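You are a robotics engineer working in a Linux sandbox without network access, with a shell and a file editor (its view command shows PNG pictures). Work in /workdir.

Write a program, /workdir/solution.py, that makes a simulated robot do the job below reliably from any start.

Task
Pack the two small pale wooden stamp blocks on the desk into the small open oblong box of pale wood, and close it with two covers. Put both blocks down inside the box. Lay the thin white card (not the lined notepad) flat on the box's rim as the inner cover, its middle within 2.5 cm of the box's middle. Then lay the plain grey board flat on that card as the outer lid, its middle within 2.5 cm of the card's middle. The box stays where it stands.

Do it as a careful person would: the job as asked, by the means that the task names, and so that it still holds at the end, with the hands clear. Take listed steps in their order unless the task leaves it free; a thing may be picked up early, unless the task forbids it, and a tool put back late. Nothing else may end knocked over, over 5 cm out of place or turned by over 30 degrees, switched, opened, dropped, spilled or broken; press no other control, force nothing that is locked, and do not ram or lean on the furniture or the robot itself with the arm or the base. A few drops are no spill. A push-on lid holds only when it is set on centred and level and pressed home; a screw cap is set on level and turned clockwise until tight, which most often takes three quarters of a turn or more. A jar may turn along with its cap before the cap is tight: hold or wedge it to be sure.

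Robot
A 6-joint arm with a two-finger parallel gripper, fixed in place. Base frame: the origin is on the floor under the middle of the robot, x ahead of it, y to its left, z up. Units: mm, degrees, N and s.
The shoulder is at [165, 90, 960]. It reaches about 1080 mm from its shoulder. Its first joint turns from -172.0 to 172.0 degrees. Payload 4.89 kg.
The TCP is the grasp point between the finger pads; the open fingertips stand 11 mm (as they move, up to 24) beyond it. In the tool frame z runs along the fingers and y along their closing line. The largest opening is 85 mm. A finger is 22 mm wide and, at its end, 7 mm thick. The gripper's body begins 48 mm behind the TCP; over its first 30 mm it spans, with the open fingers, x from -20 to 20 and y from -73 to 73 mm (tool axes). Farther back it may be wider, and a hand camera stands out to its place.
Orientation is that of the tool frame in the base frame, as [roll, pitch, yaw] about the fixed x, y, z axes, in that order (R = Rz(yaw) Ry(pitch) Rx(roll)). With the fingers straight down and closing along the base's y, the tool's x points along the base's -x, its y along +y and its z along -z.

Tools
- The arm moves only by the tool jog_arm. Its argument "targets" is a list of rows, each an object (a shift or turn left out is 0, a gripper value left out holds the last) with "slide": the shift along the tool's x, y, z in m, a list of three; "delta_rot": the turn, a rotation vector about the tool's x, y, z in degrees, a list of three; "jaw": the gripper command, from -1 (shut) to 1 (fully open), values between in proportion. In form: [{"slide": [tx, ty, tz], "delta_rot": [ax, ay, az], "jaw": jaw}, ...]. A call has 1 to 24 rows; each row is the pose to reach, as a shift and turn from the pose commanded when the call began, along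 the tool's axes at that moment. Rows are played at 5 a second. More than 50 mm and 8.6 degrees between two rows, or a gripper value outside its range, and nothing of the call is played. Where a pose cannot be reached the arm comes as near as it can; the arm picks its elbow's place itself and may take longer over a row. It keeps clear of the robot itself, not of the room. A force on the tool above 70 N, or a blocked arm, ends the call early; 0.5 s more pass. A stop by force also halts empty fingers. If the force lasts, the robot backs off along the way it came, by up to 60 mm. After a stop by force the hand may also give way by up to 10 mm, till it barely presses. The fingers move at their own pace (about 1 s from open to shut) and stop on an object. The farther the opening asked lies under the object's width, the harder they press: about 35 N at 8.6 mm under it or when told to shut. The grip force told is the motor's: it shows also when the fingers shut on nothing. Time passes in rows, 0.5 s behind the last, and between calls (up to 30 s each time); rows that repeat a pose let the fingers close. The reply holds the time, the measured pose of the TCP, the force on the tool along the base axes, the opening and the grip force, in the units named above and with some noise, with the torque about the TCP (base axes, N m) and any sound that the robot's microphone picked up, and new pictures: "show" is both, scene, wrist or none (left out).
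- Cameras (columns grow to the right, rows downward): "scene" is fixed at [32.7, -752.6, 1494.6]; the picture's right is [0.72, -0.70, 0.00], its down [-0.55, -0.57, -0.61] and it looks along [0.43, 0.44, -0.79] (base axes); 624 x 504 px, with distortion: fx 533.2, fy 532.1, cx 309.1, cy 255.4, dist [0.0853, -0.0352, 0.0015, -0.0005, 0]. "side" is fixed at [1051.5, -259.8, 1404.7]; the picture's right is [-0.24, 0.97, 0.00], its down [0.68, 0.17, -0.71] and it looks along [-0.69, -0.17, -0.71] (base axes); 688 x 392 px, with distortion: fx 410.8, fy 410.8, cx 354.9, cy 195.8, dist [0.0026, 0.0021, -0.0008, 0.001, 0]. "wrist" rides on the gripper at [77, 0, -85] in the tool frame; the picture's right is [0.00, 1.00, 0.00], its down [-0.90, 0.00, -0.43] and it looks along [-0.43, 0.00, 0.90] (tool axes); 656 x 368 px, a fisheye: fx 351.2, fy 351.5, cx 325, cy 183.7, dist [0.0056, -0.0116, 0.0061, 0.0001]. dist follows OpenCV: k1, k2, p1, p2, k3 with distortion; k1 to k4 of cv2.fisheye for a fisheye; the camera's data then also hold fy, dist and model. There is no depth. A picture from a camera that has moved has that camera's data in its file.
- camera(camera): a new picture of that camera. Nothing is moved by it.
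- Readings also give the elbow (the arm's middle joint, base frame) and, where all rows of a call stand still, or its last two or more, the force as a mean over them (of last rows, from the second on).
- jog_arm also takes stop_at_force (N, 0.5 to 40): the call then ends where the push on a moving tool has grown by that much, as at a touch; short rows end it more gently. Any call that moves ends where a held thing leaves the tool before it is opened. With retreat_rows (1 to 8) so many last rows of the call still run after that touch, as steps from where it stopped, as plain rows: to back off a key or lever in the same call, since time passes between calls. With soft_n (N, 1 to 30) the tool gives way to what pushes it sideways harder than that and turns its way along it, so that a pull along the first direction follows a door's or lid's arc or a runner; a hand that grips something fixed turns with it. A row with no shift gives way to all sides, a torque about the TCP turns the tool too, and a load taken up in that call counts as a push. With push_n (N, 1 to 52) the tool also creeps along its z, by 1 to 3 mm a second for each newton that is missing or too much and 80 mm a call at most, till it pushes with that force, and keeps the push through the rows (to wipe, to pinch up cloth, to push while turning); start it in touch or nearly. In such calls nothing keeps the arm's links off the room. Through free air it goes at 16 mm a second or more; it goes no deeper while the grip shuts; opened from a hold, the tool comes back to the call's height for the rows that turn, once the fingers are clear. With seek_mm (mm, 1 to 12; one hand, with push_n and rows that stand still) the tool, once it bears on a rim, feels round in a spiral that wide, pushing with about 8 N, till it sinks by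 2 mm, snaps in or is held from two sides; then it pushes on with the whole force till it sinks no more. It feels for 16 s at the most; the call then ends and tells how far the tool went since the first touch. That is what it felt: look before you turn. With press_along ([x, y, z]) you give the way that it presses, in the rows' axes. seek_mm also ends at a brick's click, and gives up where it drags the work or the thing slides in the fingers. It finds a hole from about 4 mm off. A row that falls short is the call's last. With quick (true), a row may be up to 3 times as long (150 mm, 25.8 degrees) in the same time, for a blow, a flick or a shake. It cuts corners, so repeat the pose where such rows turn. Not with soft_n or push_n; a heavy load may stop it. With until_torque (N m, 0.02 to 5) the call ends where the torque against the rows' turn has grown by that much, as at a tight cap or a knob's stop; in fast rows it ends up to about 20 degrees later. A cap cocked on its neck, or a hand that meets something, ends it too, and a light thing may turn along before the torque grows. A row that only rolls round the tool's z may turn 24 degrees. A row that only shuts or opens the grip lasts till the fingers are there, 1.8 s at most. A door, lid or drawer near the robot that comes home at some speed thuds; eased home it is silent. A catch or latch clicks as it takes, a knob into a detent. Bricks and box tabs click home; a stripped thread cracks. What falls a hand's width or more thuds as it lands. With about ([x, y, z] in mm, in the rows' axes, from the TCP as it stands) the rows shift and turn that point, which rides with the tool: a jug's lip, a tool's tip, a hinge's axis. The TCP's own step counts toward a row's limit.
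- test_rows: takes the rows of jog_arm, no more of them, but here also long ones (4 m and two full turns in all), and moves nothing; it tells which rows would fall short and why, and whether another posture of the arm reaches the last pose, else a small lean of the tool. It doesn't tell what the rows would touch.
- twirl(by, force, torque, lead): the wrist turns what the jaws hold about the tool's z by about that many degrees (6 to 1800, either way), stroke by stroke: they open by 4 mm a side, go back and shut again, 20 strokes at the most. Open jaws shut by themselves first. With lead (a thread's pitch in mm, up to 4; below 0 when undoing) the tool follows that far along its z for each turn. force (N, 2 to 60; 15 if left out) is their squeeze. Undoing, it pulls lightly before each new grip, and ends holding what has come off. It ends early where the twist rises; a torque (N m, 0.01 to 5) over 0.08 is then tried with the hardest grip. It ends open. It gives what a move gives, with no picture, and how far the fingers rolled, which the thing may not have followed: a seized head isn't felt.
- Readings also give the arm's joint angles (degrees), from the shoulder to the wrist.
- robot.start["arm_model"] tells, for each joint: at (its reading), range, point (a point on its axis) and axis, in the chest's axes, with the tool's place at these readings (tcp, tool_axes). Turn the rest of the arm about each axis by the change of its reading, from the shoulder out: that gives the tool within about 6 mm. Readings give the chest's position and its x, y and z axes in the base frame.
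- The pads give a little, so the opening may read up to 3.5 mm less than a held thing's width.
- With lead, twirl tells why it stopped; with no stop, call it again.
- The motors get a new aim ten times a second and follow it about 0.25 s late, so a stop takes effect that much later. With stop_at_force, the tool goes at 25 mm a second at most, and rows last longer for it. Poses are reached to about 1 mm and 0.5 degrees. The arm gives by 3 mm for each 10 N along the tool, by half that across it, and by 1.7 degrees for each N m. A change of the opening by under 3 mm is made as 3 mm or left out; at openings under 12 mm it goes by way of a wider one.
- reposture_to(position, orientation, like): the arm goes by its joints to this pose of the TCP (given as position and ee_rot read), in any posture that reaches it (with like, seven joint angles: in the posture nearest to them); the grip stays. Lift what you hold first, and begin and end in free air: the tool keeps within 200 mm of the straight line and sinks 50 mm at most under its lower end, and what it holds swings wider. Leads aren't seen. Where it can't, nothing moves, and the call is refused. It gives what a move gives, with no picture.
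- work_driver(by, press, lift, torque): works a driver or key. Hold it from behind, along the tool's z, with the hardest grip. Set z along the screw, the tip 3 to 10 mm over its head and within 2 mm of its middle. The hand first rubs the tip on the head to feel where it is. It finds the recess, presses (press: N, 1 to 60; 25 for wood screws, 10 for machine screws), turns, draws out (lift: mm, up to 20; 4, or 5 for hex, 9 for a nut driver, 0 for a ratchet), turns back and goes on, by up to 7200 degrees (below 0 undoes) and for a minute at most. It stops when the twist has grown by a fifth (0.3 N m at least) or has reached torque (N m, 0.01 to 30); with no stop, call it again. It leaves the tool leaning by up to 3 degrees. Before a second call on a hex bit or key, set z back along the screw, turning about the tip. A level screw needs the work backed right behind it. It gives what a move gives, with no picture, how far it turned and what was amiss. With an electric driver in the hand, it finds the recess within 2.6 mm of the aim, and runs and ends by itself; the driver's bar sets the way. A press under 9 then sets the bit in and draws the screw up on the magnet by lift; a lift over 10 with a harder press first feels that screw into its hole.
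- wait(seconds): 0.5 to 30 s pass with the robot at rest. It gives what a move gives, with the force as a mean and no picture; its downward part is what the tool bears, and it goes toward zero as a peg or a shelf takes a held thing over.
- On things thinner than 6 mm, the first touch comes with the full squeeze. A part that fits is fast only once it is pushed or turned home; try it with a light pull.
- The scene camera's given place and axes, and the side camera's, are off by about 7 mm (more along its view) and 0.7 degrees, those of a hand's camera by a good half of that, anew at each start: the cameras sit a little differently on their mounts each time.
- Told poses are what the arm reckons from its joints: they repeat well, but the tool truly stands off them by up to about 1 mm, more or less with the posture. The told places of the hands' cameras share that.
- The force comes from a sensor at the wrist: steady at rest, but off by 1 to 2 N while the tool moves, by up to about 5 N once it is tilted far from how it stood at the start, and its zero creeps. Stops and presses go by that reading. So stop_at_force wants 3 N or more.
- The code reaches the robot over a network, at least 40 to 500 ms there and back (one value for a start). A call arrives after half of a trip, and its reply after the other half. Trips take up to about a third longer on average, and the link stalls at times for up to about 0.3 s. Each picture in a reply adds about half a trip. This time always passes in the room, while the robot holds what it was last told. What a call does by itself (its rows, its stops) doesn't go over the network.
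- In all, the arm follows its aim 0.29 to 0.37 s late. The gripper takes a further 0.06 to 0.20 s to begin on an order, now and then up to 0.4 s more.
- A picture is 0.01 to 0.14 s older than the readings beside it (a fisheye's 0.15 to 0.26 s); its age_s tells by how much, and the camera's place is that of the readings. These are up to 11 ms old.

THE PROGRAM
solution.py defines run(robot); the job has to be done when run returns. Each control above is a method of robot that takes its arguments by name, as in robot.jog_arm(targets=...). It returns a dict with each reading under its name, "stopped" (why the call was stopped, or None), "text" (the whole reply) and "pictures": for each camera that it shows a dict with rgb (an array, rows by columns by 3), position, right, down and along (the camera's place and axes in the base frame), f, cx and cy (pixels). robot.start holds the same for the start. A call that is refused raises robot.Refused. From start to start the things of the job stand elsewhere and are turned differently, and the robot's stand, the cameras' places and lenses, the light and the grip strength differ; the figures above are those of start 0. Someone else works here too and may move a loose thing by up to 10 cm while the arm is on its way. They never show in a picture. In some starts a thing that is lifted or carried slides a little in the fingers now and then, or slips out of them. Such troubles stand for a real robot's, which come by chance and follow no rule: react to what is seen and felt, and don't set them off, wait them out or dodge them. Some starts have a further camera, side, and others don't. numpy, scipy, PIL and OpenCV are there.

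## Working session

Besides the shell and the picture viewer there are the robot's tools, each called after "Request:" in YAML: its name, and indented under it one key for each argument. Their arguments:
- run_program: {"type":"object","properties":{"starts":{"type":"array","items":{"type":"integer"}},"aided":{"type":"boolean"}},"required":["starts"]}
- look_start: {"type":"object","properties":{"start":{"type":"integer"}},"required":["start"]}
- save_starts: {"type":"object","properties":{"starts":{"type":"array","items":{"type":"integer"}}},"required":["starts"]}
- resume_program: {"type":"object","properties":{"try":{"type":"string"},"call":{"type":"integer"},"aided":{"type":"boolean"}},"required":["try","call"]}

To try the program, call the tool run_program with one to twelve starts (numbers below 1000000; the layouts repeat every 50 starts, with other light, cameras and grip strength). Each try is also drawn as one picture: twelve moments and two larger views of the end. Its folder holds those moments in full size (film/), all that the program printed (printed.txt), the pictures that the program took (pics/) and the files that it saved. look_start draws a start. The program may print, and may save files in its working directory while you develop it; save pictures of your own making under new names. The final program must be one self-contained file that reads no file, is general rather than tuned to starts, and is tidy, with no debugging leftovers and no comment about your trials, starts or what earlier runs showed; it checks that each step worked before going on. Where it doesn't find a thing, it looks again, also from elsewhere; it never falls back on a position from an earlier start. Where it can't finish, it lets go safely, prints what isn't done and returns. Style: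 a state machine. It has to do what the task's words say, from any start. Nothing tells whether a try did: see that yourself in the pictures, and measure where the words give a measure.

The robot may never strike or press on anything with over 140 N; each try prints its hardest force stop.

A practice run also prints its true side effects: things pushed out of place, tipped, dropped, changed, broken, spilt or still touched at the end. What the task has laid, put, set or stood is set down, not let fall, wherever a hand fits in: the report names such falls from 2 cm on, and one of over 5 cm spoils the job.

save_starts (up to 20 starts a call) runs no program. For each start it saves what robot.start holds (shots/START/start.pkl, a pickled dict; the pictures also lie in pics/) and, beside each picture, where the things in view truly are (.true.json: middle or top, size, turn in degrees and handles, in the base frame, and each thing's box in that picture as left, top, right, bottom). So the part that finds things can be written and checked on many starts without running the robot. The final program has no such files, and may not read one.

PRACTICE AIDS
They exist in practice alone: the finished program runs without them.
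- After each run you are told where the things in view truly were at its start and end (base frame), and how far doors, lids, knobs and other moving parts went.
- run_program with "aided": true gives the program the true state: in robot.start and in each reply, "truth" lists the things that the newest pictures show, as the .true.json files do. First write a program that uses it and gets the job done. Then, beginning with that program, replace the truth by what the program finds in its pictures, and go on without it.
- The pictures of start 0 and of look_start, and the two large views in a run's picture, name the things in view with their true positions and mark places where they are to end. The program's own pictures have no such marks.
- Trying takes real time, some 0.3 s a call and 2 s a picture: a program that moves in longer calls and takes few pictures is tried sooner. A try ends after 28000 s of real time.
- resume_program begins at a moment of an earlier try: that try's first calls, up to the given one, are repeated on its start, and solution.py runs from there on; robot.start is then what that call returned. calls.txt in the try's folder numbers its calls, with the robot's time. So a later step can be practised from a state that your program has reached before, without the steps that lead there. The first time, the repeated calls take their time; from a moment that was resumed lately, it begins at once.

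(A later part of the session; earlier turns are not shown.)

```bash
cd /workdir; cat src/c_vision.py
```

```text
# ---------------------------------------------------------------- seeing

MAP_ORIGIN, MAP_STEP, MAP_SIZE = np.array([-200.0, -1100.0]), 1.25, (1000, 700)
SIDE_NORMALS = np.array([[1.0, 0.0], [0.0, 1.0], [-1.0, 0.0], [0.0, -1.0]])
POOR_MATCH, GOOD_MATCH = 0.5, 0.75


def paleness(rgb):
    """Near 1 for white and grey, near 0.5 for the desk's cane, in any light."""
    return 1 - (rgb[..., 0] - rgb[..., 2]) / (rgb[..., 0] + 10)


def disc(diameter):
    size = int(diameter / MAP_STEP) // 2 * 2 + 1
    return cv2.getStructuringElement(cv2.MORPH_ELLIPSE, (size, size))


class View:
    """A picture of the hand camera, and the same picture laid flat on the desk's plane."""

    def __init__(self, picture, hand_parts):
        self.picture = picture
        self.rgb = np.asarray(picture["rgb"], np.float32)
        self.hand_parts = hand_parts
        self.focal = np.array([picture["f"], picture.get("fy", picture["f"])])
        self.centre = np.array([picture["cx"], picture["cy"]])
        self.lens = np.asarray(picture.get("dist", np.zeros(5)), float)
        self.fisheye = picture.get("model") == "fisheye"
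        self.seat(np.zeros(6))

    def seat(self, mount):
        """Correct the told place of the camera by a shift and a turn in its own axes."""
        told = Rotation.from_matrix([self.picture[axis] for axis in ("right", "down", "along")]).as_matrix()
        self.place = np.asarray(self.picture["position"], float) + mount[:3] @ told
        self.axes = Rotation.from_rotvec(mount[3:], degrees=True).as_matrix() @ told

    def project(self, points):
        local = (points - self.place) @ self.axes.T
        aside = np.hypot(local[..., 0], local[..., 1]) + 1e-9
        angle, k = np.minimum(np.arctan2(aside, local[..., 2]), 1.3), self.lens
        if self.fisheye:
            radius = angle * np.polyval([k[3], k[2], k[1], k[0], 1], angle ** 2)
        else:
            flat = np.tan(np.minimum(angle, 0.95))
            radius = flat * np.polyval([k[4], k[1], k[0], 1], flat ** 2)
        return local[..., :2] * (radius / aside)[..., None] * self.focal + self.centre

    def sample(self, image, points):
        pixels = self.project(points).astype(np.float32)
        flat = pixels.reshape(-1, pixels.shape[-2], 2)
        values = cv2.remap(image, flat, None, cv2.INTER_LINEAR)
        return values.reshape(points.shape[:-1] + image.shape[2:])

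    def lay_flat(self, desk):
        """Make the maps: what is in sight, how pale and how bright it is."""
        self.z = desk.z
        self.sight = np.zeros(self.rgb.shape[:2], np.float32)
        self.sight[3:-3, 3:-3] = 1
        for part in self.hand_parts + ([desk.shade_points()] if desk.shade is not None else []):
            hull = cv2.convexHull(self.project(part).round().astype(np.int32))
            cv2.fillConvexPoly(self.sight, hull, 0)
        self.sight = cv2.erode(self.sight, np.ones((5, 5)))
        columns, rows = np.meshgrid(*(np.arange(count) for count in MAP_SIZE))
        self.cells = np.dstack([np.dstack([columns, rows]) * MAP_STEP + MAP_ORIGIN, np.full(rows.shape, desk.z)])
        self.seen = self.sample(self.sight, self.cells) > 0.99
        colours = cv2.GaussianBlur(self.sample(self.rgb, self.cells), (0, 0), 0.8)
        self.pale = paleness(colours)
        self.plain = cv2.morphologyEx(self.pale, cv2.MORPH_OPEN, disc(7))
        self.bright = np.log(colours[..., 1] + 10)
        self.blue = cv2.blur(colours[..., 2], (5, 5))
        woven = self.seen & (self.plain < 0.62) & (self.plain > 0.25)
        if woven.sum() < 500:
            raise Trouble("the desk is not in the picture")
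        self.cane = float(np.median(self.plain[woven]))
        _, self.cane_green, self.cane_blue = np.median(colours[woven], 0)
        self.not_cane = ramp(self.plain, self.cane + 0.06, self.cane + 0.16)
        self.tint = self.rgb[..., 2] - (self.cane + 0.03) * self.rgb[..., 0]

    def cell(self, points):
        """Flat indices of the map cells in which points show."""
        drop = (self.place[2] - self.z) / np.maximum(self.place[2] - points[..., 2:], 1.0)
        spot = self.place[:2] + (points[..., :2] - self.place[:2]) * drop
        index = np.clip(np.rint((spot - MAP_ORIGIN) / MAP_STEP), 0, np.array(MAP_SIZE) - 1).astype(np.int32)
        return index[..., 1] * MAP_SIZE[0] + index[..., 0]

    def hull(self, points):
        """The map cells that the convex hull of points covers."""
        rows, columns = np.divmod(self.cell(points), MAP_SIZE[0])
        corners = cv2.convexHull(np.stack([columns, rows], 1).astype(np.int32))
        return cv2.fillConvexPoly(np.zeros(self.seen.shape, np.uint8), corners, 1) > 0

    def free(self, screens):
        """The map cells in sight that no screen hides; of a pit, only the mouth shows."""
        free = self.seen
        for screen in screens:
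            free = free & (self.hull(screen.mouth()) if isinstance(screen, Pit) else ~self.hull(screen.lattice(grow=3.0)))
        return free


def outline(shape, poses, foot, eye, count):
    """Points on the four sides of a block's outline as seen from eye, and their outward normals.

    The arrays run over (pose, side, point, xyz).  A side that faces the eye shows its
    lower edge against the ground, any other side its upper edge.
    """
    half = np.array([shape.length, shape.width]) / 2
    along = SIDE_NORMALS[:, ::-1] * (half - min(0.2 * shape.width, 10.0))
    local = (SIDE_NORMALS * half)[:, None] + along[:, None] * np.linspace(-1, 1, count)[:, None]
    cos, sin = np.cos(np.radians(poses[:, 2])), np.sin(np.radians(poses[:, 2]))
    spin = np.stack([np.stack([cos, sin], 1), np.stack([-sin, cos], 1)], 1)
    normals = (SIDE_NORMALS @ spin)[:, :, None]
    points = local[None] @ spin[:, None] + poses[:, None, None, :2]
    facing = ((eye[:2] - points) * normals).sum(-1, keepdims=True) > 0
    rubber = 2.5 if shape is STAMP else 0.0
    points = np.concatenate([points, np.where(facing, foot + rubber, foot + shape.height)], -1)
    return points, np.concatenate([normals, np.zeros_like(normals[..., :1])], -1)


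def under_trim(desk, shape, points):
    """The card is so thin that it cannot be told from the strip along the desk's front."""
    if shape is not CARD:
        return np.zeros(points.shape[:-1], bool)
    return (np.abs(desk.depth(points) - TRIM_WIDTH / 2) < TRIM_WIDTH / 2 + 3) & (points[..., 2] < desk.z + 10)


def rate(views, sights, desk, shape, poses, foot, reach, glimpse=False):
    """From 0 to 1, how well the views show a pale block's outline and face at each pose.

    Three of its sides have to be in sight, for a glimpse two.
    """
    evidence, count, face, face_count = np.zeros((4, len(poses), 4))
    middle = np.column_stack([poses[:, :2], np.full(len(poses), foot + shape.height)])[:, None, None]
    for view, sight in zip(views, sights):
        points, normals = outline(shape, poses, foot, view.place, 7)
        up_the_wall = (middle - points) * 0.3 * UP
        inner, outer = view.cell(points - normals * reach + up_the_wall), view.cell(points + normals * reach)
        usable = sight.take(inner) & sight.take(outer) & ~under_trim(desk, shape, points)
        inside = view.pale.take(inner)
        on_cane = ramp(inside - view.plain.take(outer), 0.04, 0.16)
        on_pale = ramp(np.hypot(inside - view.pale.take(outer),
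                                0.6 * (view.bright.take(inner) - view.bright.take(outer))), 0.025, 0.10)
        ground = view.not_cane.take(outer)
        step = (on_cane * (1 - ground) + 0.8 * on_pale * ground) * ramp(inside - view.cane, 0.05, 0.14)
        evidence += (step * ramp(view.blue.take(inner) / view.cane_blue, 0.6, 0.9) * usable).sum(-1)
        count += usable.sum(-1)
        spots = middle + (points - middle) * [0.7, 0.7, 0.0]
        cells = view.cell(spots)
        usable = sight.take(cells) & ~under_trim(desk, shape, spots)
        if shape is BOX:
            hollow = np.median(view.bright.take(inner), (1, 2)) - view.bright.take(cells).min((1, 2))
            fits = ramp(hollow, 0.0, 0.15)[:, None, None]
        else:
            lit = (0.7, 1.0) if shape is BOARD else (0.9, 1.25)
            fits = view.not_cane.take(cells) * ramp(view.blue.take(cells) / view.cane_blue, *lit)
        face += (fits * usable).sum(-1)
        face_count += usable.sum(-1)
    shown = count >= 2
    sides = evidence / np.maximum(count, 1)
    mean = (sides * shown).sum(1) / np.maximum(shown.sum(1), 1)
    worth = np.array([0, 0, 1, 1, 1] if glimpse else [0, 0, 0, 0.92, 1])[shown.sum(1)]
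    score = (0.75 * mean + 0.25 * np.where(shown, sides, 1).min(1)) * worth
    return score * ramp(face.sum(1) / np.maximum(face_count.sum(1), 1), 0.5, 0.9)


def search(views, desk, shape, spots, foot, screens=(), yaw=0.0, twist=90.0):
    """The best match of a shape at the given spots, turned from yaw by twist at most; None if it is poor."""
    sights = [view.free(screens) for view in views]
    tops = np.column_stack([spots, np.full(len(spots), foot + shape.height)])
    filled, count = np.zeros((2, len(spots)))
    size = (int((1.2 if shape is BOX else 0.6) * shape.width / MAP_STEP),) * 2
    for view, sight in zip(views, sights):
        fill = np.maximum(view.not_cane, under_trim(desk, shape, view.cells)) * (view.blue > 0.7 * view.cane_blue)
        cells = view.cell(tops)
        filled += cv2.blur(fill, size).take(cells) * sight.take(cells)
        count += sight.take(cells)
    spots = spots[filled > (0.25 if shape is BOX else 0.7) * np.maximum(count, 1)]
    if not len(spots):
        return None

    def best(poses, reach, keep):
        scores = np.concatenate([rate(views, sights, desk, shape, part, foot, reach)
                                 for part in np.array_split(poses, len(poses) // 8000 + 1)])
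        order = np.argsort(-scores)[:keep]
        return poses[order], scores[order]

    step = np.degrees(2.5 / shape.length)
    yaws = yaw + span(twist, 5 * step)
    rough, _ = best(np.column_stack([np.repeat(spots, len(yaws), 0), np.tile(yaws, len(spots))]), 5.5, 25)
    poses, scores = best((rough[:, None] + grid(span(3, 1.5), span(3, 1.5), step * np.arange(-2, 3))).reshape(-1, 3), 3.0, 1)
    return Thing(shape, *poses[0], foot, float(scores[0])) if scores[0] > POOR_MATCH else None


def search_near(views, desk, thing, reach, screens=(), twist=90.0):
    spots = thing.xy + grid(span(reach, 5.0), span(reach, 5.0))
    return search(views, desk, thing.shape, spots, thing.foot, screens, thing.yaw, twist)


def find_packed(view, box):
    """The stamps in the box, best first: their tops are lighter than its shaded inside and bear lettering."""
    light = np.log(view.rgb[..., 1] + 10)
    plain = cv2.morphologyEx(light, cv2.MORPH_CLOSE, np.ones((7, 7)))
    ink, mouth = cv2.blur(ramp(plain - light, 0.08, 0.3).astype(np.float32), (3, 3)), view.free([Pit(box)])
    corner = np.array([STAMP.length, STAMP.width]) / 2
    poses = grid(span(45, 1.5), span(15, 1.5), np.arange(0.0, 180.0, 5.0))
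    spins = Rotation.from_euler("z", poses[:, 2:], degrees=True).as_matrix()[:, :2, :2]
    fits = (np.abs(poses[:, :2]) + np.abs(spins) @ corner < np.array([BOX.length, BOX.width]) / 2 - 2).all(1)
    poses, spins = poses[fits], spins[fits]

    def on_top(spots):
        local = np.einsum("pij,sj->psi", spins, spots.reshape(-1, 2)) + poses[:, None, :2]
        return box.point(height=BOX_FLOOR + STAMP.height) + local @ turn(UP, box.yaw).T[:2]

    normals = SIDE_NORMALS[:, None]
    sides = normals * corner + normals[..., ::-1] * (corner - 6) * np.linspace(-1, 1, 7)[:, None]
    inner, outer = on_top(sides - 2.0 * normals), on_top(sides + 2.0 * normals)
    usable = mouth.take(view.cell(outer))
    steps = ramp(view.sample(light, inner) - view.sample(light, outer), 0.0, 0.2)
    lettering = view.sample(ink, on_top(grid(span(15, 3), span(4, 2)))).mean(1)
    scores = 0.6 * (steps * usable).sum(1) / np.maximum(usable.sum(1), 14) + 0.4 * ramp(lettering, 0.05, 0.35)
    found = []
    for _ in range(2):
        best = scores.argmax()
        stamp = Thing(STAMP, 0, 0, 0, 0, float(scores[best]))
        found.append(stamp.at(box.point(*poses[best, :2], BOX_FLOOR), box.yaw + poses[best, 2]))
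        scores = np.where(np.abs(poses[:, 0] - poses[best, 0]) < STAMP.width - 4, 0, scores)
    return found


def edge_marks(view, desk, thing, reach, sight):
    """Where the picture shows pieces of a thing's outline: rows of (side, x, y, z, weight)."""
    pieces = 2 if thing.shape.name == "stamp" else 4
    points, normals = outline(thing.shape, np.array([[thing.x, thing.y, thing.yaw]]), thing.foot, view.place, pieces * 12)
    points, normals = points[0].reshape(4, pieces, 12, 3), normals[0]
    marks = []
    for side, piece in product(range(4), range(pieces)):
        line, normal = points[side, piece], normals[side, 0]
        pixels = view.project(np.array([line[0], line[-1], line[0] + normal]))
        run, off = pixels[1] - pixels[0], pixels[2] - pixels[0]
        pixel = np.linalg.norm(run) / max(abs(run[0] * off[1] - run[1] * off[0]), 1e-6)
        offsets = span(reach + 4 * pixel, pixel / 4)
        band = line + offsets[:, None, None] * normal
        if pixel > 4 or not sight.take(view.cell(band)).all() or under_trim(desk, thing.shape, line).any():
            continue
        profile = view.sample(view.tint, band).mean(1)
        fall = profile[:-10] - profile[10:]
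        if view.not_cane.take(view.cell(band[-1])).mean() > 0.5:
            light = view.sample(view.rgb, band).mean((1, 2))
            fall = np.hypot(fall, 0.5 * (light[:-10] - light[10:]))
        offsets = offsets[5:-5]
        peak = int(np.argmax(np.where(np.abs(offsets) <= reach, fall, -np.inf)))
        if fall[peak] < 8 or fall[peak] < fall[peak - 1:peak + 2].max():
            continue
        near = slice(max(peak - 5, 0), peak + 6)
        weights = np.maximum(fall[near] - 0.6 * fall[peak], 0)
        shift = weights @ offsets[near] / weights.sum()
        marks.append([side, *(line.mean(0) + shift * normal), min(fall[peak] / 25, 1.0) / (0.3 + 0.4 * pixel)])
    return np.array(marks).reshape(-1, 5)


def outline_misses(thing, sides, points):
    """How far points lie outside the named sides of a thing."""
    normals = SIDE_NORMALS[sides.astype(int)]
    half = np.abs(normals) @ [thing.shape.length / 2, thing.shape.width / 2]
    return (thing.local(points)[:, :2] * normals).sum(1) - half


def moved(thing, change):
    return replace(thing, x=thing.x + change[0], y=thing.y + change[1], yaw=thing.yaw + change[2])


def sharpen(views, desk, thing, screens=()):
    """Fit a roughly known thing to the edges in the pictures."""
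    sights = [view.free(screens) for view in views]
    for reach in (4.0, 2.5):
        marks = np.vstack([edge_marks(view, desk, thing, reach, sight) for view, sight in zip(views, sights)])
        if len(marks) < 4:
            break

        def misses(change):
            fit = outline_misses(moved(thing, change[:3]), marks[:, 0], marks[:, 1:4]) - change[3]
            return np.concatenate([fit * marks[:, 4], change * [0.2, 0.2, 0.2, 1.5]])

        thing = moved(thing, least_squares(misses, np.zeros(4), loss="cauchy").x)
    return thing


def calibrate(views, desk, things, mount):
    """Find the camera's true seat: the one with which all views agree on the things' outlines."""
    marks = []
    for view, (index, thing) in product(views, enumerate(things)):
        taller = [other for other in things if other.top > thing.top]
        match = search_near([view], desk, thing, 25.0, taller, twist=6.0)
        if match:
            found = edge_marks(view, desk, sharpen([view], desk, match, taller), 2.5, view.free(taller))
            marks.append((view, index, found, (found[:, 1:4] - view.place) @ view.axes.T))

    def misses(values):
        for view in views:
            view.seat(values[:6])
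        changes = values[6:].reshape(-1, 4)
        parts = [values[:6] / [3.0, 3.0, 6.0, 0.4, 0.4, 0.4], (changes * [0.05, 0.05, 0.05, 1.5]).ravel()]
        for view, index, found, rays in marks:
            rays = rays @ view.axes
            points = view.place + rays * ((found[:, 3] - view.place[2]) / rays[:, 2])[:, None]
            fit = outline_misses(moved(things[index], changes[index]), found[:, 0], points) - changes[index, 3]
            parts.append(fit * found[:, 4])
        return np.concatenate(parts)

    values = least_squares(misses, np.concatenate([mount, np.zeros(4 * len(things))]), loss="soft_l1", f_scale=0.7).x
    return values[:6], [moved(thing, change) for thing, change in zip(things, values[6:].reshape(-1, 4))]


def find_edge(views, z):
    """The desk's front edge as (y at x = 0, heading): cane, then the strip, then the floor."""
    xs, lines = np.arange(100.0, 700.0, 5.0), grid(np.arange(-700.0, -270.0, 3.0), span(10, 0.5))
    for gap in (5.0, 2.5):
        points = np.dstack(np.broadcast_arrays(xs, lines[:, :1] + (xs - 400) * np.tan(np.radians(lines[:, 1:])), z))
        total, count = np.zeros((2, len(lines)))
        for view in views:
            rim = points - UP * TRIM_THICK * (view.place[1] > points[..., 1:2])
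            cells = [view.cell(line + [0, shift, 0]) for line, shift in
                     ((points, -TRIM_WIDTH - gap), (points, gap - TRIM_WIDTH), (rim, -gap), (rim, gap))]
            usable = view.seen.take(cells[0]) & view.seen.take(cells[3])
            cane, strip, lip, floor = (view.plain.take(cell) for cell in cells)
            darker = view.bright.take(cells[2]) - view.bright.take(cells[3])
            steps = 0.3 * ramp(strip - cane, 0.0, 0.15) + 0.7 * ramp(darker, 0.05, 0.6) * ramp(floor - view.cane, 0.1, 0.2)
            weights = usable * (1 - view.not_cane.take(cells[0]))
            total += (steps * weights).sum(1)
            count += weights.sum(1)
        scores = total / (count + 15 * len(views))
        top = np.maximum(scores - 0.9 * scores.max(), 0) + 1e-12
        y, yaw = top @ lines / top.sum()
        lines = [y, yaw] + grid(span(8, 0.5), span(1.5, 0.1))
    return (y - 400 * np.tan(np.radians(yaw)), yaw) if scores.max() > 0.2 else None


def find_lamp_part(views, spots, radius, z):
    """The axis of a round, black part of the lamp whose widest ring lies at height z."""
    ring = np.array([heading(angle) for angle in range(0, 360, 12)])
    blacks = []
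    for view in views:
        black = ramp(paleness(view.rgb) - view.cane, 0.15, 0.25) * ramp(-view.rgb[..., 1] / view.cane_green, -1.05, -0.85)
        blacks.append(cv2.GaussianBlur(black.astype(np.float32), (0, 0), 1.0))
    for gap in (9.0, 3.0):
        middles = np.column_stack([spots, np.full(len(spots), z)])[:, None]
        total, count = np.zeros((2, len(spots)))
        for view, black in zip(views, blacks):
            inner, outer = middles + (radius - gap) * ring, middles + (radius + gap) * ring
            usable = view.sample(view.sight, outer) > 0.99
            inside, outside = view.sample(black, inner), view.sample(black, outer)
            core = view.sample(black, middles + 0.6 * radius * ring)
            total += ((inside * (1 - outside) - (1 - inside) * 0.4 - (1 - core) * 0.2) * usable).sum(1)
            count += usable.sum(1)
        scores = total / np.maximum(count, 15 * len(views))
        axis, score = spots[scores.argmax()], scores.max()
        spots = axis + grid(span(12, 1.5), span(12, 1.5))
    return axis if score > 0.1 else None


def find_sorter(views, desk, covers):
    """The x at which the flat desk ends toward the file sorter."""
    xs = np.arange(-190.0, 400.0, 2.0)
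    points = np.array([[desk.point(x, depth) for depth in range(100, 270, 4)] for x in xs])
    flat, count = np.zeros((2, len(xs)))
    for view in views:
        cells = view.cell(points)
        bare = (view.not_cane < 0.5) | ~view.free(covers)
        flat += (bare & view.seen).take(cells).sum(1)
        count += view.seen.take(cells).sum(1)
    votes = np.where(count > 10, flat / np.maximum(count, 1) - 0.5, -0.5)
    return float(xs[np.argmin(np.cumsum(votes))]) + 6.0
```

```bash
cd /workdir; cat src/d_scene.py src/e_plan.py
```

```text
class Scene:
    """What is known of the desk and of the things of the job."""

    def __init__(self):
        self.desk = Desk()
        self.mount = np.zeros(6)    # the hand camera's true seat
        self.box = None
        self.lying, self.laid = {}, {}      # the covers on the desk and on the box, by shape
        self.loose, self.packed = [], []    # the stamps on the desk and in the box

    def things(self, *but):
        known = [self.box, *self.lying.values(), *self.laid.values(), *self.loose, *self.packed]
        return [thing for thing in known if thing is not None and thing not in but]

    def support(self, shape):
        return self.laid[CARD] if shape is BOARD else self.box

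    def prepare(self, views):
        for view in views:
            view.seat(self.mount)
            view.lay_flat(self.desk)
        return views

    def read_edge(self, views):
        edge = find_edge(views, self.desk.z)
        if edge is None:
            raise Trouble("the desk's front edge is not to be seen")
        self.desk.edge_y, self.desk.yaw = edge

    def read_desk(self, views):
        """Find the camera's seat, the desk's edge and the tall things from the overview."""
        desk = self.desk
        self.read_edge(self.prepare(views)[:2])
        large = self.pick_out(views[:1], [BOX, CARD, BOARD])
        self.mount, large = calibrate(views, desk, list(large.values()), self.mount)
        self.read_edge(self.prepare(views))
        shade = find_lamp_part(views, desk.area((250, 950), (100, 500), 8), SHADE_RADIUS, desk.z + SHADE_RIM)
        if shade is None:
            raise Trouble("the lamp is not to be seen")
        desk.shade = shade
        around = shade + grid(span(130, 8), span(130, 8))
        foot = find_lamp_part(self.prepare(views), around, FOOT_RADIUS, desk.z + FOOT_HEIGHT / 2)
        desk.foot = shade if foot is None else foot
        desk.sorter_x = find_sorter(views, desk, large)

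    def pick_out(self, views, shapes, screens=()):
        """Large things anywhere on the desk, by shape; the best match is taken first."""
        spots, found = self.desk.area((-100, 950), (0, 330), 6), {}
        matches = [search(views, self.desk, shape, spots, self.desk.z, screens) for shape in shapes]
        for match in sorted(filter(None, matches), key=lambda thing: -thing.score):
            if any(match.gap_to(other) < 70 for other in found.values()):
                match = search(views, self.desk, match.shape, spots, self.desk.z, [*screens, *found.values()])
            if match:
                found[match.shape] = match
        return found

    def read_stamps(self, views, screens):
        """The likeliest places of the stamps that are not in the box yet."""
        spots, found = self.desk.area((self.desk.sorter_x + 15, 950), (0, 520), 5), []
        for _ in range(2 - len(self.packed)):
            found += filter(None, [search(views, self.desk, STAMP, spots, self.desk.z, [*screens, *found])])
        return found

    def read_things(self, views):
        """Find afresh what lies on the desk and on the box."""
        self.laid = self.read_laid(views) if len(self.packed) == 2 else {}
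        wanted = [shape for shape in (CARD, BOARD) if shape not in self.laid] + [BOX] * (not self.laid)
        found = self.pick_out(views, wanted, [self.box, *self.laid.values()] if self.laid else [])
        found = {shape: sharpen(views, self.desk, thing) for shape, thing in found.items()}
        if not self.laid:
            if BOX not in found:
                raise Trouble("the box is not to be seen")
            self.box = found.pop(BOX)
        self.lying = found
        self.loose = self.read_stamps(views, [self.box])

    def read_laid(self, views):
        """The covers that lie on the box; the board hides most of the card."""
        spots = self.box.xy + grid(span(70, 5), span(70, 5))
        board = search(views, self.desk, BOARD, spots, self.box.top + CARD.height)
        if board and board.score > GOOD_MATCH and CARD in self.laid:
            return {CARD: self.laid[CARD], BOARD: board}
        card = search(views, self.desk, CARD, spots, self.box.top)
        return {CARD: card} if card and card.score > GOOD_MATCH else {}

    def read_packed(self, views):
        """The stamps that show in the box."""
        self.packed = [stamp for stamp in find_packed(views[0], self.box) if stamp.score > 0.6]
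        return self.packed

    def screens(self, thing):
        return [other for other in self.things(thing, *self.packed) if other.top > thing.top - 1]

    def confirm(self, view, thing):
        """Whether a close view, which shows only a part of a thing, has it still in its place."""
        poses = [thing.x, thing.y, thing.yaw] + grid(span(4, 2), span(4, 2), span(2, 1))
        sight = self.prepare([view])[0].free(self.screens(thing))
        return rate([view], [sight], self.desk, thing.shape, poses, thing.foot, 3.5, True).max() > GOOD_MATCH

    def recognise(self, views, thing):
        """Find a known thing again, near its last place, and note where it is now."""
        screens = self.screens(thing)
        match = search_near(views, self.desk, thing, 110.0, screens)
        if not match or match.score < 0.62:
            return None
        match = sharpen(views, self.desk, match, screens)
        self.update(thing, match)
        return match

    def update(self, old, new):
        if self.box is old:
            self.box = new
        self.loose = [new if stamp is old else stamp for stamp in self.loose]
        for covers in (self.lying, self.laid):
            if covers.get(old.shape) is old:
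                covers[old.shape] = new

    def set_height(self, z):
        for thing in self.things():
            self.update(thing, replace(thing, foot=thing.foot + z - self.desk.z))
        self.desk.z = z

    def recalibrate(self, views):
        things = self.things()
        self.mount, fitted = calibrate(self.prepare(views), self.desk, things, self.mount)
        for old, new in zip(things, fitted):
            self.update(old, new)


# ---------------------------------------------------------------- planning

MARGIN = 3.0            # the least gap that a plan may leave to anything
LEANS = (0, 8, -8, 14, -14, 20, -20, 25, -25, 30, -30, 35, 39, 43, 46)
APPROACH = 65.0         # how far before its work the hand lines up
RELEASE = 5.0           # by how much the jaws open to let a stamp go
SLOT = STAMP.width + RELEASE + 2 * FINGER_THICK + 8.0    # the length of box needed to set a stamp down
TAKE_OPENING = 30.0
OVERHANG, BITE = 26.0, 15.0     # how far a cover is slid over the edge, and how much of it is gripped
LONGEST_SLIDE = 150.0           # a cover is looked at again after that far


@dataclass(frozen=True)
class Hold:
    """A thing as it lay when the hand took it, the hand's pose then, and the width between the pads."""
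    thing: Thing
    pose: Pose
    width: float

    def load(self):
        return self.pose.local(self.thing.lattice(5))

    def pose_for(self, goal):
        """The hand's pose that puts the thing in the place of goal."""
        middle = self.thing.point()
        return self.pose.turned(middle, UP, goal.yaw - self.thing.yaw).shifted(goal.point() - middle)


def fingertips_at(point, axes, opening):
    """The pose that brings the fingertips' lowest edge to a point."""
    return Pose(point - axes @ [-FINGER_HALF * np.sign(round(axes[2, 0], 3)), 0, fingertip(opening)], axes)


@dataclass(frozen=True)
class Pinch:
    """A way to take a stamp from above."""
    quarter: int        # over which of its four sides the camera stands
    skew: float         # by how much the closing jaws turn the stamp
    lean: float
    shift: float        # of the fingers from its middle toward the camera
    play: float         # by how much the jaws stand wider than the stamp

    def hold(self, stamp):
        stamp = replace(stamp, yaw=stamp.yaw + self.skew)
        aim, width = stamp.yaw + 90 * self.quarter, stamp.shape.length if self.quarter % 2 else stamp.shape.width
        axes = hand_down(aim, self.lean)
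        tips = 8.0 + FINGER_HALF * abs(axes[2, 0])
        top = stamp.point(height=stamp.shape.height) + self.shift * heading(aim)
        beyond = (stamp.shape.height - tips) / -axes[2, 2]
        return Hold(stamp, Pose(top + (beyond - fingertip(width)) * axes[:, 2], axes), width)


def roll_cost(pose):
    """Small for poses in which the wrist is not turned far."""
    found = posture(pose, False)
    return abs(found[0][5]) / 20 if found else np.inf


def viewpoints(scene, thing, distance, flipped):
    """Poses from which the hand camera has a thing in sight, the best first."""
    room, target = Room([scene.desk], JAW_OPEN, flipped=flipped), thing.point(height=thing.shape.height)
    if flipped:
        hands = [hand_level(scene.desk.yaw + aim, pitch) for aim, pitch in product((-90, -70, -50), (35, 50, 65, 80))]
    else:
        hands = [hand_down(scene.desk.yaw + aim, lean) for aim, lean in product(range(0, 360, 45), (0, 12, 24, 36))]
    ranked = []
    for axes, angle, farther in product(hands, (13.0, 24.0), (0.0, 70.0)):
        sight = axes @ turn([0, -1, 0], angle) @ UP
        pose = Pose(target - (distance + farther) * sight - axes @ CAMERA, axes)
        if room.clearance(pose) > 15:
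            corners = thing.lattice(3, grow=10.0) + 5 * UP
            rays = corners + np.linspace(0.1, 1, 12)[:, None, None] * (pose.world(CAMERA) - corners)
            hidden = (scene.desk.distance(rays).min(0) < 0).mean()
            slant = np.degrees(np.arccos(-sight[2]))
            ranked.append((slant + 150 * hidden + farther / 3 + (0 if flipped else roll_cost(pose)), pose))
    return [pose for _, pose in sorted(ranked, key=lambda entry: entry[0])]


def free_spots(scene, near, but=()):
    """Places on the open desk, well away from everything, the nearest first."""
    desk = scene.desk
    spots = np.array([desk.point(x, depth) for x, depth in grid(np.arange(280, 620, 20), np.arange(70, 230, 20))])
    room = np.min([thing.distance(spots) for thing in scene.things(*but)] + [desk.distance(spots + 150 * UP) - 40], 0)
    cost = np.linalg.norm(spots[:, :2] - near, axis=1) + 10 * np.maximum(75 - room, 0)
    return spots[np.argsort(cost)[:12]]


def free_stretch(box, stamp):
    """The longer of the two stretches that a stamp leaves free along the box: (stamp's end, wall's end)."""
    along = box.local(stamp.point())[0]
    side = 1.0 if along > 0 else -1.0
    return along - side * stamp.reach(heading(box.yaw)), -side * (BOX.length / 2 - BOX_WALL)


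def slots(scene):
    """Where a stamp may be let go in the box, and where the hand goes in and out for it; the lowest first.

    The first stamp goes toward the lamp, which leaves the hand the freer end.
    """
    box = scene.box
    if scene.packed:
        face, wall = free_stretch(box, scene.packed[0])
        alongs = [((face + wall) / 2 + shift,) * 2 for shift in (0.0, -3.0 * np.sign(wall))]
    else:
        side = np.copysign(1.0, (scene.desk.shade - box.xy) @ heading(box.yaw)[:2])
        alongs = [(6 * side, 6 * side), (6 * side, -20 * side)]
    return [[box.point(along, 0, BOX_FLOOR + height) for along in pair] for pair in alongs for height in (0, 3, 6)]


def plan_set_down(scene, hold, places):
    """(goal, entry) for the held stamp at the first of the places that the hand gets to, or None."""
    for spot, entry in places:
        others = [Pit(scene.box), *scene.packed] if spot[2] > scene.desk.z + 1 else scene.things(*scene.loose) + [
            other for other in scene.loose if other.gap_to(hold.thing) > 0]
        room = Room([scene.desk, *others], hold.width + RELEASE)
        across = [hold.thing.at(spot, scene.box.yaw + side) for side in (90, -90)]
        for goal in sorted(across, key=lambda place: roll_cost(hold.pose_for(place))):
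            pose, low = hold.pose_for(goal), hold.pose_for(goal.at(entry))
            if room.clearance(pose, pose.shifted(20 * UP), low, *low.line_to(low.shifted(APPROACH * UP), 15)) > MARGIN:
                return goal, entry
    return None


def plan_stamp(scene, stamp, failed):
    """(pinch, places) for a stamp: the slots in the box if one pinch serves at both ends, else free spots.

    A pinch whose fingers come down where those of a failed hold did is the last choice.
    """
    pinches = []
    for quarter, (skew, play), lean, shift in product(range(4), ((0, 16), (0, 10), (16, 17), (-16, 17)), LEANS, (0, 14)):
        pinch = Pinch(quarter, skew, lean, shift, play)
        hold = pinch.hold(stamp)
        way = [hold.pose, *hold.pose.line_to(hold.pose.back(APPROACH), 15)]
        if Room([scene.desk, *scene.things(stamp)], hold.width + play).clearance(*way) > MARGIN:
            failures = sum(old.thing.gap_to(stamp) < 10 and old.width == hold.width for old in failed)
            pinches.append((failures // 2, abs(lean) + roll_cost(hold.pose) + 2 * shift + 3 * abs(skew) - play, pinch))
    aside = [(spot, spot) for spot in free_spots(scene, stamp.xy, [stamp])]
    choices = [(failures, places is aside, cost, pinch, places) for failures, cost, pinch in pinches
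               for places in ([aside] if pinch.quarter % 2 or pinch.skew else [slots(scene), aside])]
    for *_, pinch, places in sorted(choices, key=lambda choice: choice[:3]):
        if plan_set_down(scene, pinch.hold(stamp), places):
            return pinch, places
    raise Trouble("the hand cannot get at a stamp")


def plan_shove(scene):
    """The poses between which the shut fingers push the packed stamp to the box's end."""
    box, stamp = scene.box, scene.packed[0]
    face, wall = free_stretch(box, stamp)
    side = -np.sign(wall)
    last = BOX.length / 2 - BOX_WALL - 3.5 - 2 * stamp.reach(heading(box.yaw)) - FINGER_THICK
    for lean, aim, (height, gap) in product(LEANS, (90, -90), ((8.0, 7.0), (13.0, 5.0))):
        axes = hand_down(box.yaw + aim, lean)
        centred = (FINGER_HALF * np.sign(lean) * axes[0:2, 0] @ heading(box.yaw + aim)[:2]
                   - 20 * np.tan(np.radians(lean))) * heading(box.yaw + aim)
        start, end = (fingertips_at(box.point(along, 0, BOX_FLOOR + height) + centred, axes, 0.0)
                      for along in (face - side * (FINGER_THICK + gap), side * last))
        way = [end, start, *start.line_to(start.shifted(APPROACH * UP), 15)]
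        if Room([scene.desk, Pit(box)], 0.0).clearance(*way) > MARGIN:
            return start, end
    raise Trouble("the fingers cannot get into the box")


def edge_hold(desk, cover):
    """A level hold on a cover from the robot's side, square to its edge if that is near enough."""
    askew = wrap(cover.yaw - desk.yaw, 90)
    aim = desk.yaw - 90 + (askew if abs(askew) < 15 else 0)
    way, thickness = heading(aim), cover.shape.height
    place = cover.point(height=thickness / 2) - (cover.radius(way) - BITE + fingertip(thickness)) * way
    return Hold(cover, Pose(place, hand_level(aim)), thickness)


def can_take(scene, cover, others, spare=0.0):
    """Whether a level hand gets round the cover's overhang and can lift it."""
    pose = edge_hold(scene.desk, cover).pose
    room = Room([scene.desk, *others], TAKE_OPENING, flipped=True)
    above = np.vstack([cover.lattice(9) + height * UP for height in (0, 25, 50)])
    return (room.clearance(pose, pose.back(BITE + 20), pose.shifted(90 * UP)) > 4.0 + spare
            and all(other.distance(above).min() > 2.0 + spare for other in others if other.top > cover.top + 5))


def plan_press(scene, cover, shift):
    """A hold by which two fingertips, well inside the cover's outline, slide it by shift; or None."""
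    desk, half = scene.desk, np.array([cover.shape.length, cover.shape.width]) / 2
    for lean, opening, aside, aim in product(LEANS, (60.0, 30.0), (0.0, 25.0), (90, 0, 180, 270)):
        press = cover.point(height=cover.shape.height) + aside * heading(desk.yaw)
        pose = fingertips_at(press, hand_down(desk.yaw + aim, lean), opening)
        tips = pose.world(grid([-FINGER_HALF, FINGER_HALF], [-opening / 2 - 7, opening / 2 + 7], [fingertip(opening)]))
        if (np.abs(cover.local(tips)[:, :2]) < half - 15).all() and desk.depth(tips + shift).min() > 5:
            way = [pose.shifted(height * UP + part * shift) for height in (10, APPROACH) for part in np.linspace(0, 1, 6)]
            if Room([desk, *scene.things(cover)], opening).clearance(*way) > 8.0:
                return Hold(cover, pose, opening)
    return None


def plan_slide(scene, cover):
    """(hold, shift) for the next straight stretch on a cover's way to a place where it can be taken."""
    desk, others = scene.desk, scene.things(cover)

    def gap(spot):
        rim = cover.at(spot).lattice(9)
        return min(desk.distance(rim + 30 * UP).min() - 10, *(other.distance(rim).min() for other in others))

    def serves(spot):
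        return gap(spot) > 12 and all(can_take(scene, cover.at(spot + error * heading(desk.yaw)), others, 4.0)
                                      for error in (-12, 12))

    def effort(way):
        return np.linalg.norm(np.diff(way, axis=0), axis=1).sum() + 30 * len(way) - 3 * desk.depth(way[-1])

    depths = np.arange(cover.radius(desk.inward) - OVERHANG, 24.0, -6.5)
    stations = filter(serves, (desk.point(x, depth) for x, depth in product((cover.x, *range(360, 800, 15)), depths)))
    corners = [[]] + [[desk.point(x, depth)] for x, depth in grid(np.arange(200, 700, 40), np.arange(90, 230, 30))]
    ways = sorted(([cover.point(), *corner, station] for station in stations for corner in corners), key=effort)
    least = min(gap(cover.point()) - 1.5, 8.0)
    for way in ways[:600]:
        if all(gap(spot) > least for one, two in zip(way, way[1:])
               for spot in np.linspace(one, two, int(np.linalg.norm(two - one) / 12) + 2)):
            shift = way[1] - way[0]
            shift /= np.ceil(np.linalg.norm(shift) / LONGEST_SLIDE + 1e-6)
            hold = plan_press(scene, cover, shift)
            if hold:
                return hold, shift
    raise Trouble(f"there is no way to slide the {cover.shape.name} to the edge")


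def pose_over_box(scene, hold, goal, pitch):
    """(pose, opening) that holds a cover just over its goal, tipped by pitch about its support's far edge; or None.

    At that opening the lower finger is free of the cover once it lies flat.
    """
    support, level = scene.support(goal.shape), hold.pose_for(goal).shifted(1.5 * UP)
    way = level.axes[:, 2]
    far_edge = support.point(height=support.shape.height + 1.5) + support.reach(way) * way
    pose = level.turned(far_edge, np.cross(UP, way), pitch)
    raised = ((far_edge - goal.point()) @ way + goal.radius(way)) * np.sin(np.radians(pitch))
    opening = min(hold.width + 14 + 2 * raised, JAW_OPEN)
    obstacles = [scene.desk, *scene.things(hold.thing)]
    if (Room(obstacles, hold.width, flipped=True).clearance(pose, pose.shifted(30 * UP)) > MARGIN
            and Room([scene.desk], hold.width, hold.load(), True).clearance(pose) > MARGIN
            and Room(obstacles, opening, flipped=True).clearance(pose, pose.shifted(-40 * way)) > MARGIN):
        return pose, opening
    return None


def plan_lay(scene, hold):
    """(pose, opening, goal) to lay the held cover as square, level and central as the hand can.

    The card lies along the box and the board across it, a little toward the hand:
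    that leaves the lower finger room beside what bears them.
    """
    cover, support = hold.thing, scene.support(hold.thing.shape)
    aim = bearing(hold.pose.axes[:, 2])
    spin = wrap(support.yaw + (90 if cover.shape is BOARD else 0) - cover.yaw, 180)
    for askew, pitch, short in sorted(product(span(88, 4), range(0, 28, 3), (5, 9, 13)),
                                      key=lambda choice: abs(choice[0]) + choice[1] + 3 * choice[2]):
        middle = support.point(height=support.shape.height) - short * heading(aim + spin + askew)
        goal = cover.at(middle, cover.yaw + spin + askew)
        found = pose_over_box(scene, hold, goal, pitch)
        if found:
            return *found, goal
    raise Trouble(f"the hand cannot bring the {cover.shape.name} over the box")


def plan_retake(scene, cover):
    """(hold, pose, opening) to take a cover off the box again."""
    hold = edge_hold(scene.desk, cover)
    for pitch in range(0, 16, 3):
        found = pose_over_box(scene, hold, cover, pitch)
        if found:
            return hold, *found
    raise Trouble(f"the {cover.shape.name} lies off the middle, where the hand cannot take it")
```

```bash
cd /workdir; cat src/f_arm.py src/g_job.py
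```

```text
# ---------------------------------------------------------------- moving

ROWS = 23       # poses in one call; the last one is repeated to let the arm settle


class Arm:
    """Moves the TCP through poses that are given in the base frame."""

    def __init__(self, robot):
        self.robot = robot
        self.read(robot.start)

    def read(self, reply):
        self.pose = Pose(np.array(reply["position"], float),
                         Rotation.from_euler("xyz", reply["ee_rot"], degrees=True).as_matrix())
        self.opening = float(np.clip(reply["grip_width"], 0.0, JAW_OPEN))
        self.flipped = reply["joint angles"][5] < 0
        return reply["stopped"]

    def play(self, poses, opening=None, **options):
        """Go through the poses and tell why the arm stopped early, if it did."""
        jaw = {} if opening is None else {"jaw": float(2 * opening / JAW_OPEN - 1)}
        for first in range(0, len(poses), ROWS):
            part = poses[first:first + ROWS]
            ways = [self.pose.way_to(pose) for pose in part + part[-1:]]
            rows = [{"slide": (shift / 1000).tolist(), "delta_rot": spin.tolist(), **jaw} for shift, spin in ways]
            stopped = self.read(self.robot.jog_arm(targets=rows, **options))
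            if stopped:
                return stopped
            shift, spin = self.pose.way_to(part[-1])
            if np.linalg.norm(shift) > 10 or np.linalg.norm(spin) > 4:
                raise Trouble("the arm fell short of a pose")
        return None

    def follow(self, poses, opening=None, **options):
        stopped = self.play(poses, opening, **options)
        if stopped:
            raise Trouble(f"the arm was stopped: {stopped}")

    def move(self, goal, step=20.0, opening=None):
        self.follow(self.pose.line_to(goal, step), opening)

    def feel(self, goal, step, force=4.0):
        """Go straight on until the hand touches something; tell how far short of the goal it is."""
        self.play(self.pose.line_to(goal, step), stop_at_force=force)
        return float(np.linalg.norm(goal.place - self.pose.place))

    def slide(self, shift, force):
        """Go level while pressing down."""
        way = [self.pose] * 3 + self.pose.line_to(self.pose.shifted(shift), 6.0)
        for first in range(0, len(way), ROWS):
            level = [pose.shifted((self.pose.place[2] - pose.place[2]) * UP) for pose in way[first:first + ROWS]]
            self.follow(level, push_n=force, press_along=(-UP @ self.pose.axes).tolist())

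    def grip(self, opening):
        self.play([self.pose], opening)

    def holds(self, width):
        """Shut the jaws, and tell whether they stop on something that wide."""
        self.grip(0.0)
        return max(width - 4.0, 0.4 * width) <= self.opening + 0.01 <= width + 2.5

    def reposture(self, goal, flipped):
        joints = np.insert(posture(goal, flipped)[0], 2, 0.0)
        self.read(self.robot.reposture_to(position=goal.place.tolist(), like=joints.tolist(),
                                          orientation=Rotation.from_matrix(goal.axes).as_euler("xyz", degrees=True).tolist()))
        if self.flipped != flipped:
            raise Trouble("the wrist did not turn over")

    def view(self, load=None):
        picture = self.robot.camera(camera="wrist")["pictures"]["wrist"]
        return View(picture, hand_outlines(self.pose, self.opening) + ([] if load is None else [self.pose.world(load)]))


# ---------------------------------------------------------------- the job

# High above everything on the desk: (x, y, z, heading of the camera, lean).
OVERVIEW = ((380, -550, 1130, 90, -8), (300, -400, 1165, 90, 0), (560, -440, 1110, 40, -10), (480, -630, 1120, 180, 0))
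LOOK_DISTANCE = {"stamp": 200.0, "box": 240.0, "card": 290.0, "board": 310.0}
STEPS = ("first stamp in the box", "second stamp in the box", "card on the box", "board on the card")
WELL_CENTRED = 17.0
MOST_VISITS = 8     # to one state, unless the job gets on meanwhile


class State(Enum):
    MAP_DESK = auto()
    SURVEY = auto()
    CHECK_BOX = auto()
    MAKE_ROOM = auto()
    TAKE_STAMP = auto()
    PUT_STAMP = auto()
    SLIDE_COVER = auto()
    TAKE_COVER = auto()
    LAY_COVER = auto()
    CHECK_COVER = auto()
    RETAKE_COVER = auto()
    RECOVER = auto()
    DONE = auto()


class Job:
    """The state machine: each state is the method of its name and returns the next state."""

    def __init__(self, robot):
        self.arm, self.scene = Arm(robot), Scene()
        self.setbacks = (Trouble, robot.Refused)
        self.visits = Counter()
        self.steps_done = self.most_done = 0
        self.mapped = False
        self.hold = None        # what the hand carries
        self.places = []        # where the carried stamp may go
        self.failed = []        # holds on stamps that came to nothing
        self.doubted = None     # a cover that did not show from close by

    def run(self):
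        state = State.MAP_DESK
        while state is not State.DONE and self.visits[state] < MOST_VISITS:
            self.visits[state] += 1
            try:
                state = getattr(self, state.name.lower())()
            except self.setbacks as setback:
                print(f"{state.name}: {setback}")
                state = State.RECOVER
        try:
            self.let_go()
            self.park()
        except self.setbacks as setback:
            print(f"The hand could not be parked: {setback}")
        print("Done." if state is State.DONE else f"Not done: {', '.join(STEPS[self.steps_done:])}.")

    def note_progress(self, steps_done):
        self.steps_done = steps_done
        if steps_done > self.most_done:
            self.most_done = steps_done
            self.visits.clear()

    # -- getting about and looking

    def travel(self, goal, opening=None):
        arm, scene, hold = self.arm, self.scene, self.hold
        obstacles = [scene.desk, *scene.things()]
        room = Room(obstacles, max(arm.opening, opening or 0.0), hold and hold.load(), arm.flipped)
        way = room.route(arm.pose, goal, scene.desk.inward, 25.0 if hold else 42.0)
        if way is None:
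            raise Trouble("there is no free way for the arm")
        arm.follow(way, opening)

    def turn_wrist(self, flipped):
        """Change between the posture that points down and the one that holds things level."""
        if self.arm.flipped != flipped:
            hub = self.scene.desk.point(520, -130, 265)
            poses = {False: Pose(hub, hand_down(90)), True: Pose(hub, hand_level(-65))}
            self.travel(poses[not flipped])
            self.arm.reposture(poses[flipped], flipped)

    def park(self):
        if self.mapped:
            self.turn_wrist(False)
            self.travel(Pose(self.scene.desk.point(450, -100, 280), hand_down(90)), JAW_OPEN)

    def overview(self):
        arm, views = self.arm, {}
        poses = [Pose(np.array(stop[:3], float), hand_down(*stop[3:])) for stop in OVERVIEW]
        if self.mapped:
            self.turn_wrist(False)
            self.travel(poses[1], JAW_OPEN)
        else:
            arm.move(arm.pose.shifted(max(poses[1].place[2] - arm.pose.place[2], 0) * UP), 40.0, JAW_OPEN)
            arm.move(Pose(poses[1].place, arm.pose.axes), 42.0)
        for index in (1, 2, 0, 3):
            arm.follow(Room([], JAW_OPEN).swing(arm.pose, poses[index], 42.0))
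            views[index] = arm.view()
        return [views[index] for index in sorted(views)]

    def look_at(self, thing, attempt=0):
        poses = viewpoints(self.scene, thing, LOOK_DISTANCE[thing.shape.name], self.arm.flipped)
        if not poses:
            raise Trouble(f"there is no place from which to see the {thing.shape.name}")
        self.travel(poses[3 * attempt % len(poses)], None if self.hold else JAW_OPEN)
        return self.scene.prepare([self.arm.view(self.hold and self.hold.load())])

    def locate(self, thing):
        """Where a thing is now; if one look does not show it, others from elsewhere follow."""
        for attempt in range(3):
            found = self.scene.recognise(self.look_at(thing, attempt), thing)
            if found:
                return found
        raise Trouble(f"the {thing.shape.name} is not where it was")

    def let_go(self):
        """Put back what the hand still holds, and get clear."""
        arm, hold = self.arm, self.hold
        if hold and arm.holds(hold.width):
            arm.feel(arm.pose.shifted(15 * UP), 5.0, 15.0)
            self.travel(hold.pose.shifted(APPROACH * UP))
            arm.feel(hold.pose, 4.0)
            arm.grip(hold.width + 12.0)
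        self.hold = None
        if arm.flipped:
            arm.feel(arm.pose.shifted(-45 * self.scene.desk.inward), 5.0, 15.0)
        elif arm.pose.place[2] < self.scene.desk.z + 100:
            arm.feel(arm.pose.shifted(50 * UP), 5.0, 15.0)

    # -- the states

    def map_desk(self):
        """Learn the desk, feel its height, and calibrate the camera from near by."""
        arm, scene = self.arm, self.scene
        views = self.overview()
        scene.read_desk(views)
        scene.read_things(views)
        self.mapped = True
        spot = free_spots(scene, np.array([450.0, scene.desk.edge_y]))[0]
        touch = fingertips_at(spot, hand_down(90), 0.0)
        self.travel(touch.shifted(APPROACH * UP), 0.0)
        arm.feel(touch.shifted(10 * UP), 5.0)
        if arm.feel(touch.shifted(-25 * UP), 1.5) < 1.5:
            raise Trouble("the fingers found no desk")
        scene.set_height(arm.pose.place[2] - fingertip(0.0))
        arm.move(arm.pose.shifted(APPROACH * UP))
        for thing in (scene.box, *scene.loose):
            views += self.look_at(thing)
        scene.recalibrate(views)
        return State.CHECK_BOX

    def survey(self):
        self.scene.read_things(self.scene.prepare(self.overview()))
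        return State.CHECK_COVER if self.scene.laid else State.CHECK_BOX

    def check_box(self):
        scene = self.scene
        expected = len(scene.packed)
        for attempt in range(3):
            views = self.look_at(scene.box, attempt)
            if scene.recognise(views, scene.box) and len(scene.read_packed(views)) >= expected:
                break
        else:
            raise Trouble("the box does not hold what it should")
        self.note_progress(len(scene.packed))
        if len(scene.packed) == 2:
            return State.SLIDE_COVER
        if scene.packed and abs(np.subtract(*free_stretch(scene.box, scene.packed[0]))) < SLOT:
            return State.MAKE_ROOM
        return State.TAKE_STAMP

    def make_room(self):
        arm = self.arm
        start, end = plan_shove(self.scene)
        self.travel(start.shifted(APPROACH * UP), 0.0)
        if arm.feel(start, 4.0) > 3.0:
            raise Trouble("the fingers met something on their way into the box")
        arm.feel(end, 2.5)
        arm.move(start, 10.0)
        arm.move(start.shifted(APPROACH * UP))
        return State.CHECK_BOX

    def take_stamp(self):
        arm, scene = self.arm, self.scene
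        if not scene.loose:
            raise Trouble("a stamp is missing")
        stamp = self.locate(scene.loose[0])
        pinch, self.places = plan_stamp(scene, stamp, self.failed)
        opening = pinch.hold(stamp).width + pinch.play
        self.travel(pinch.hold(stamp).pose.back(APPROACH), opening)
        now = scene.recognise(scene.prepare([arm.view()]), stamp)
        if now and (now.gap_to(stamp) > 6 or abs(now.yaw - stamp.yaw) > 8):
            return State.TAKE_STAMP
        stamp = now or stamp
        hold = pinch.hold(stamp)
        self.failed.append(hold)
        arm.move(hold.pose.back(APPROACH - 15))
        if arm.feel(hold.pose, 4.0) > 5.0:
            raise Trouble("the fingers met something beside the stamp")
        if not arm.holds(hold.width):
            arm.grip(opening)
            raise Trouble("the fingers did not close on the stamp")
        self.failed.pop()
        self.hold = replace(hold, pose=arm.pose)
        scene.loose.remove(stamp)
        arm.move(hold.pose.back(APPROACH), 10.0)
        return State.PUT_STAMP

    def put_stamp(self):
        """Lower the stamp till it stands; it may hang lower in the fingers than it was taken."""
        arm, scene, hold = self.arm, self.scene, self.hold
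        goal, entry = plan_set_down(scene, hold, self.places) or (None, None)
        if goal is None:
            raise Trouble("there is no room to set the stamp down")
        inside = goal.foot > scene.desk.z + 1
        pose, low = hold.pose_for(goal), hold.pose_for(goal.at(entry))
        self.travel(low.shifted(APPROACH * UP))
        box = scene.box
        if inside and not scene.confirm(arm.view(hold.load()), box):
            if self.locate(box).gap_to(box) > 5:
                raise Trouble("the box has been moved")
            self.travel(low.shifted(APPROACH * UP))
        if arm.feel(low.shifted(-2 * UP), 2.5, 3.0) > 19.0:
            raise Trouble("the stamp met something on its way down")
        sideways = pose.place - low.place
        if np.linalg.norm(sideways) > 1.0:
            arm.move(arm.pose.shifted(5 * UP))
            arm.feel(arm.pose.shifted(sideways), 3.0)
            arm.feel(arm.pose.shifted(-5 * UP), 1.5, 3.0)
        arm.grip(hold.width + RELEASE)
        self.hold = None
        (scene.packed if inside else scene.loose).insert(0, goal)
        arm.follow(arm.pose.through([pose.shifted(20 * UP), low.shifted(20 * UP), low.shifted(APPROACH * UP)], 7.0))
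        return State.CHECK_BOX if inside else State.TAKE_STAMP

    def next_cover(self):
        shape = BOARD if CARD in self.scene.laid else CARD
        if shape not in self.scene.lying:
            raise Trouble(f"the {shape.name} is missing")
        return self.scene.lying[shape]

    def slide_cover(self):
        """Slide the next cover under two fingertips until it overhangs the desk's edge."""
        arm, scene = self.arm, self.scene
        self.turn_wrist(False)
        cover = self.locate(self.next_cover())
        if can_take(scene, cover, scene.things(cover), 2.0):
            return State.TAKE_COVER
        hold, shift = plan_slide(scene, cover)
        self.travel(hold.pose.shifted(APPROACH * UP), hold.width)
        arm.move(hold.pose.shifted(12 * UP))
        if not 2.0 < arm.feel(hold.pose.shifted(-6 * UP), 1.5) < 10.0:
            raise Trouble(f"the fingertips did not come down on the {cover.shape.name}")
        if scene.confirm(arm.view(), cover) or (self.doubted and self.doubted.gap_to(cover) < 5):
            arm.slide(shift, 6.0)
            scene.update(cover, cover.at(cover.point() + shift))
        else:
            self.doubted = cover
        arm.move(arm.pose.shifted(APPROACH * UP))
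        return State.SLIDE_COVER

    def clasp(self, hold, pose, opening):
        """Slip the fingers round a cover's overhang and shut them."""
        arm, name = self.arm, hold.thing.shape.name
        self.travel(pose.shifted(-(BITE + 20) * hold.pose.axes[:, 2]), opening)
        if arm.feel(pose, 4.0, 5.0) > 3.0:
            raise Trouble(f"the fingers met something at the {name}")
        if not arm.holds(hold.width):
            arm.grip(opening)
            raise Trouble(f"the fingers did not close on the {name}")
        self.hold = hold

    def take_cover(self):
        scene = self.scene
        self.turn_wrist(True)
        cover = self.locate(self.next_cover())
        if not can_take(scene, cover, scene.things(cover)):
            return State.SLIDE_COVER
        hold = edge_hold(scene.desk, cover)
        self.clasp(hold, hold.pose.shifted(0.8 * UP), TAKE_OPENING)
        del scene.lying[cover.shape]
        self.arm.move(hold.pose.shifted(85 * UP), 10.0)
        return State.LAY_COVER

    def lay_cover(self):
        arm, scene = self.arm, self.scene
        pose, opening, goal = plan_lay(scene, self.hold)
        self.travel(pose.shifted(30 * UP))
        if arm.feel(pose, 2.5, 5.0) > 4.0:
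            raise Trouble(f"the {goal.shape.name} met something on its way down")
        arm.grip(opening)
        self.hold, scene.laid[goal.shape] = None, goal
        arm.move(arm.pose.shifted(-40 * heading(bearing(pose.axes[:, 2]))), 5.0)
        return State.CHECK_COVER

    def top_cover(self):
        return self.scene.laid.get(BOARD) or self.scene.laid[CARD]

    def check_cover(self):
        self.turn_wrist(False)
        cover = self.locate(self.top_cover())
        if cover.gap_to(self.scene.support(cover.shape)) > WELL_CENTRED:
            return State.RETAKE_COVER
        self.note_progress(2 + len(self.scene.laid))
        return State.DONE if cover.shape is BOARD else State.SLIDE_COVER

    def retake_cover(self):
        cover = self.top_cover()
        hold, pose, opening = plan_retake(self.scene, cover)
        self.turn_wrist(True)
        self.clasp(hold, pose, opening)
        del self.scene.laid[cover.shape]
        self.arm.move(pose.shifted(30 * UP), 10.0)
        return State.LAY_COVER

    def recover(self):
        self.let_go()
        return State.SURVEY if self.mapped else State.MAP_DESK


def run(robot):
    Job(robot).run()
```

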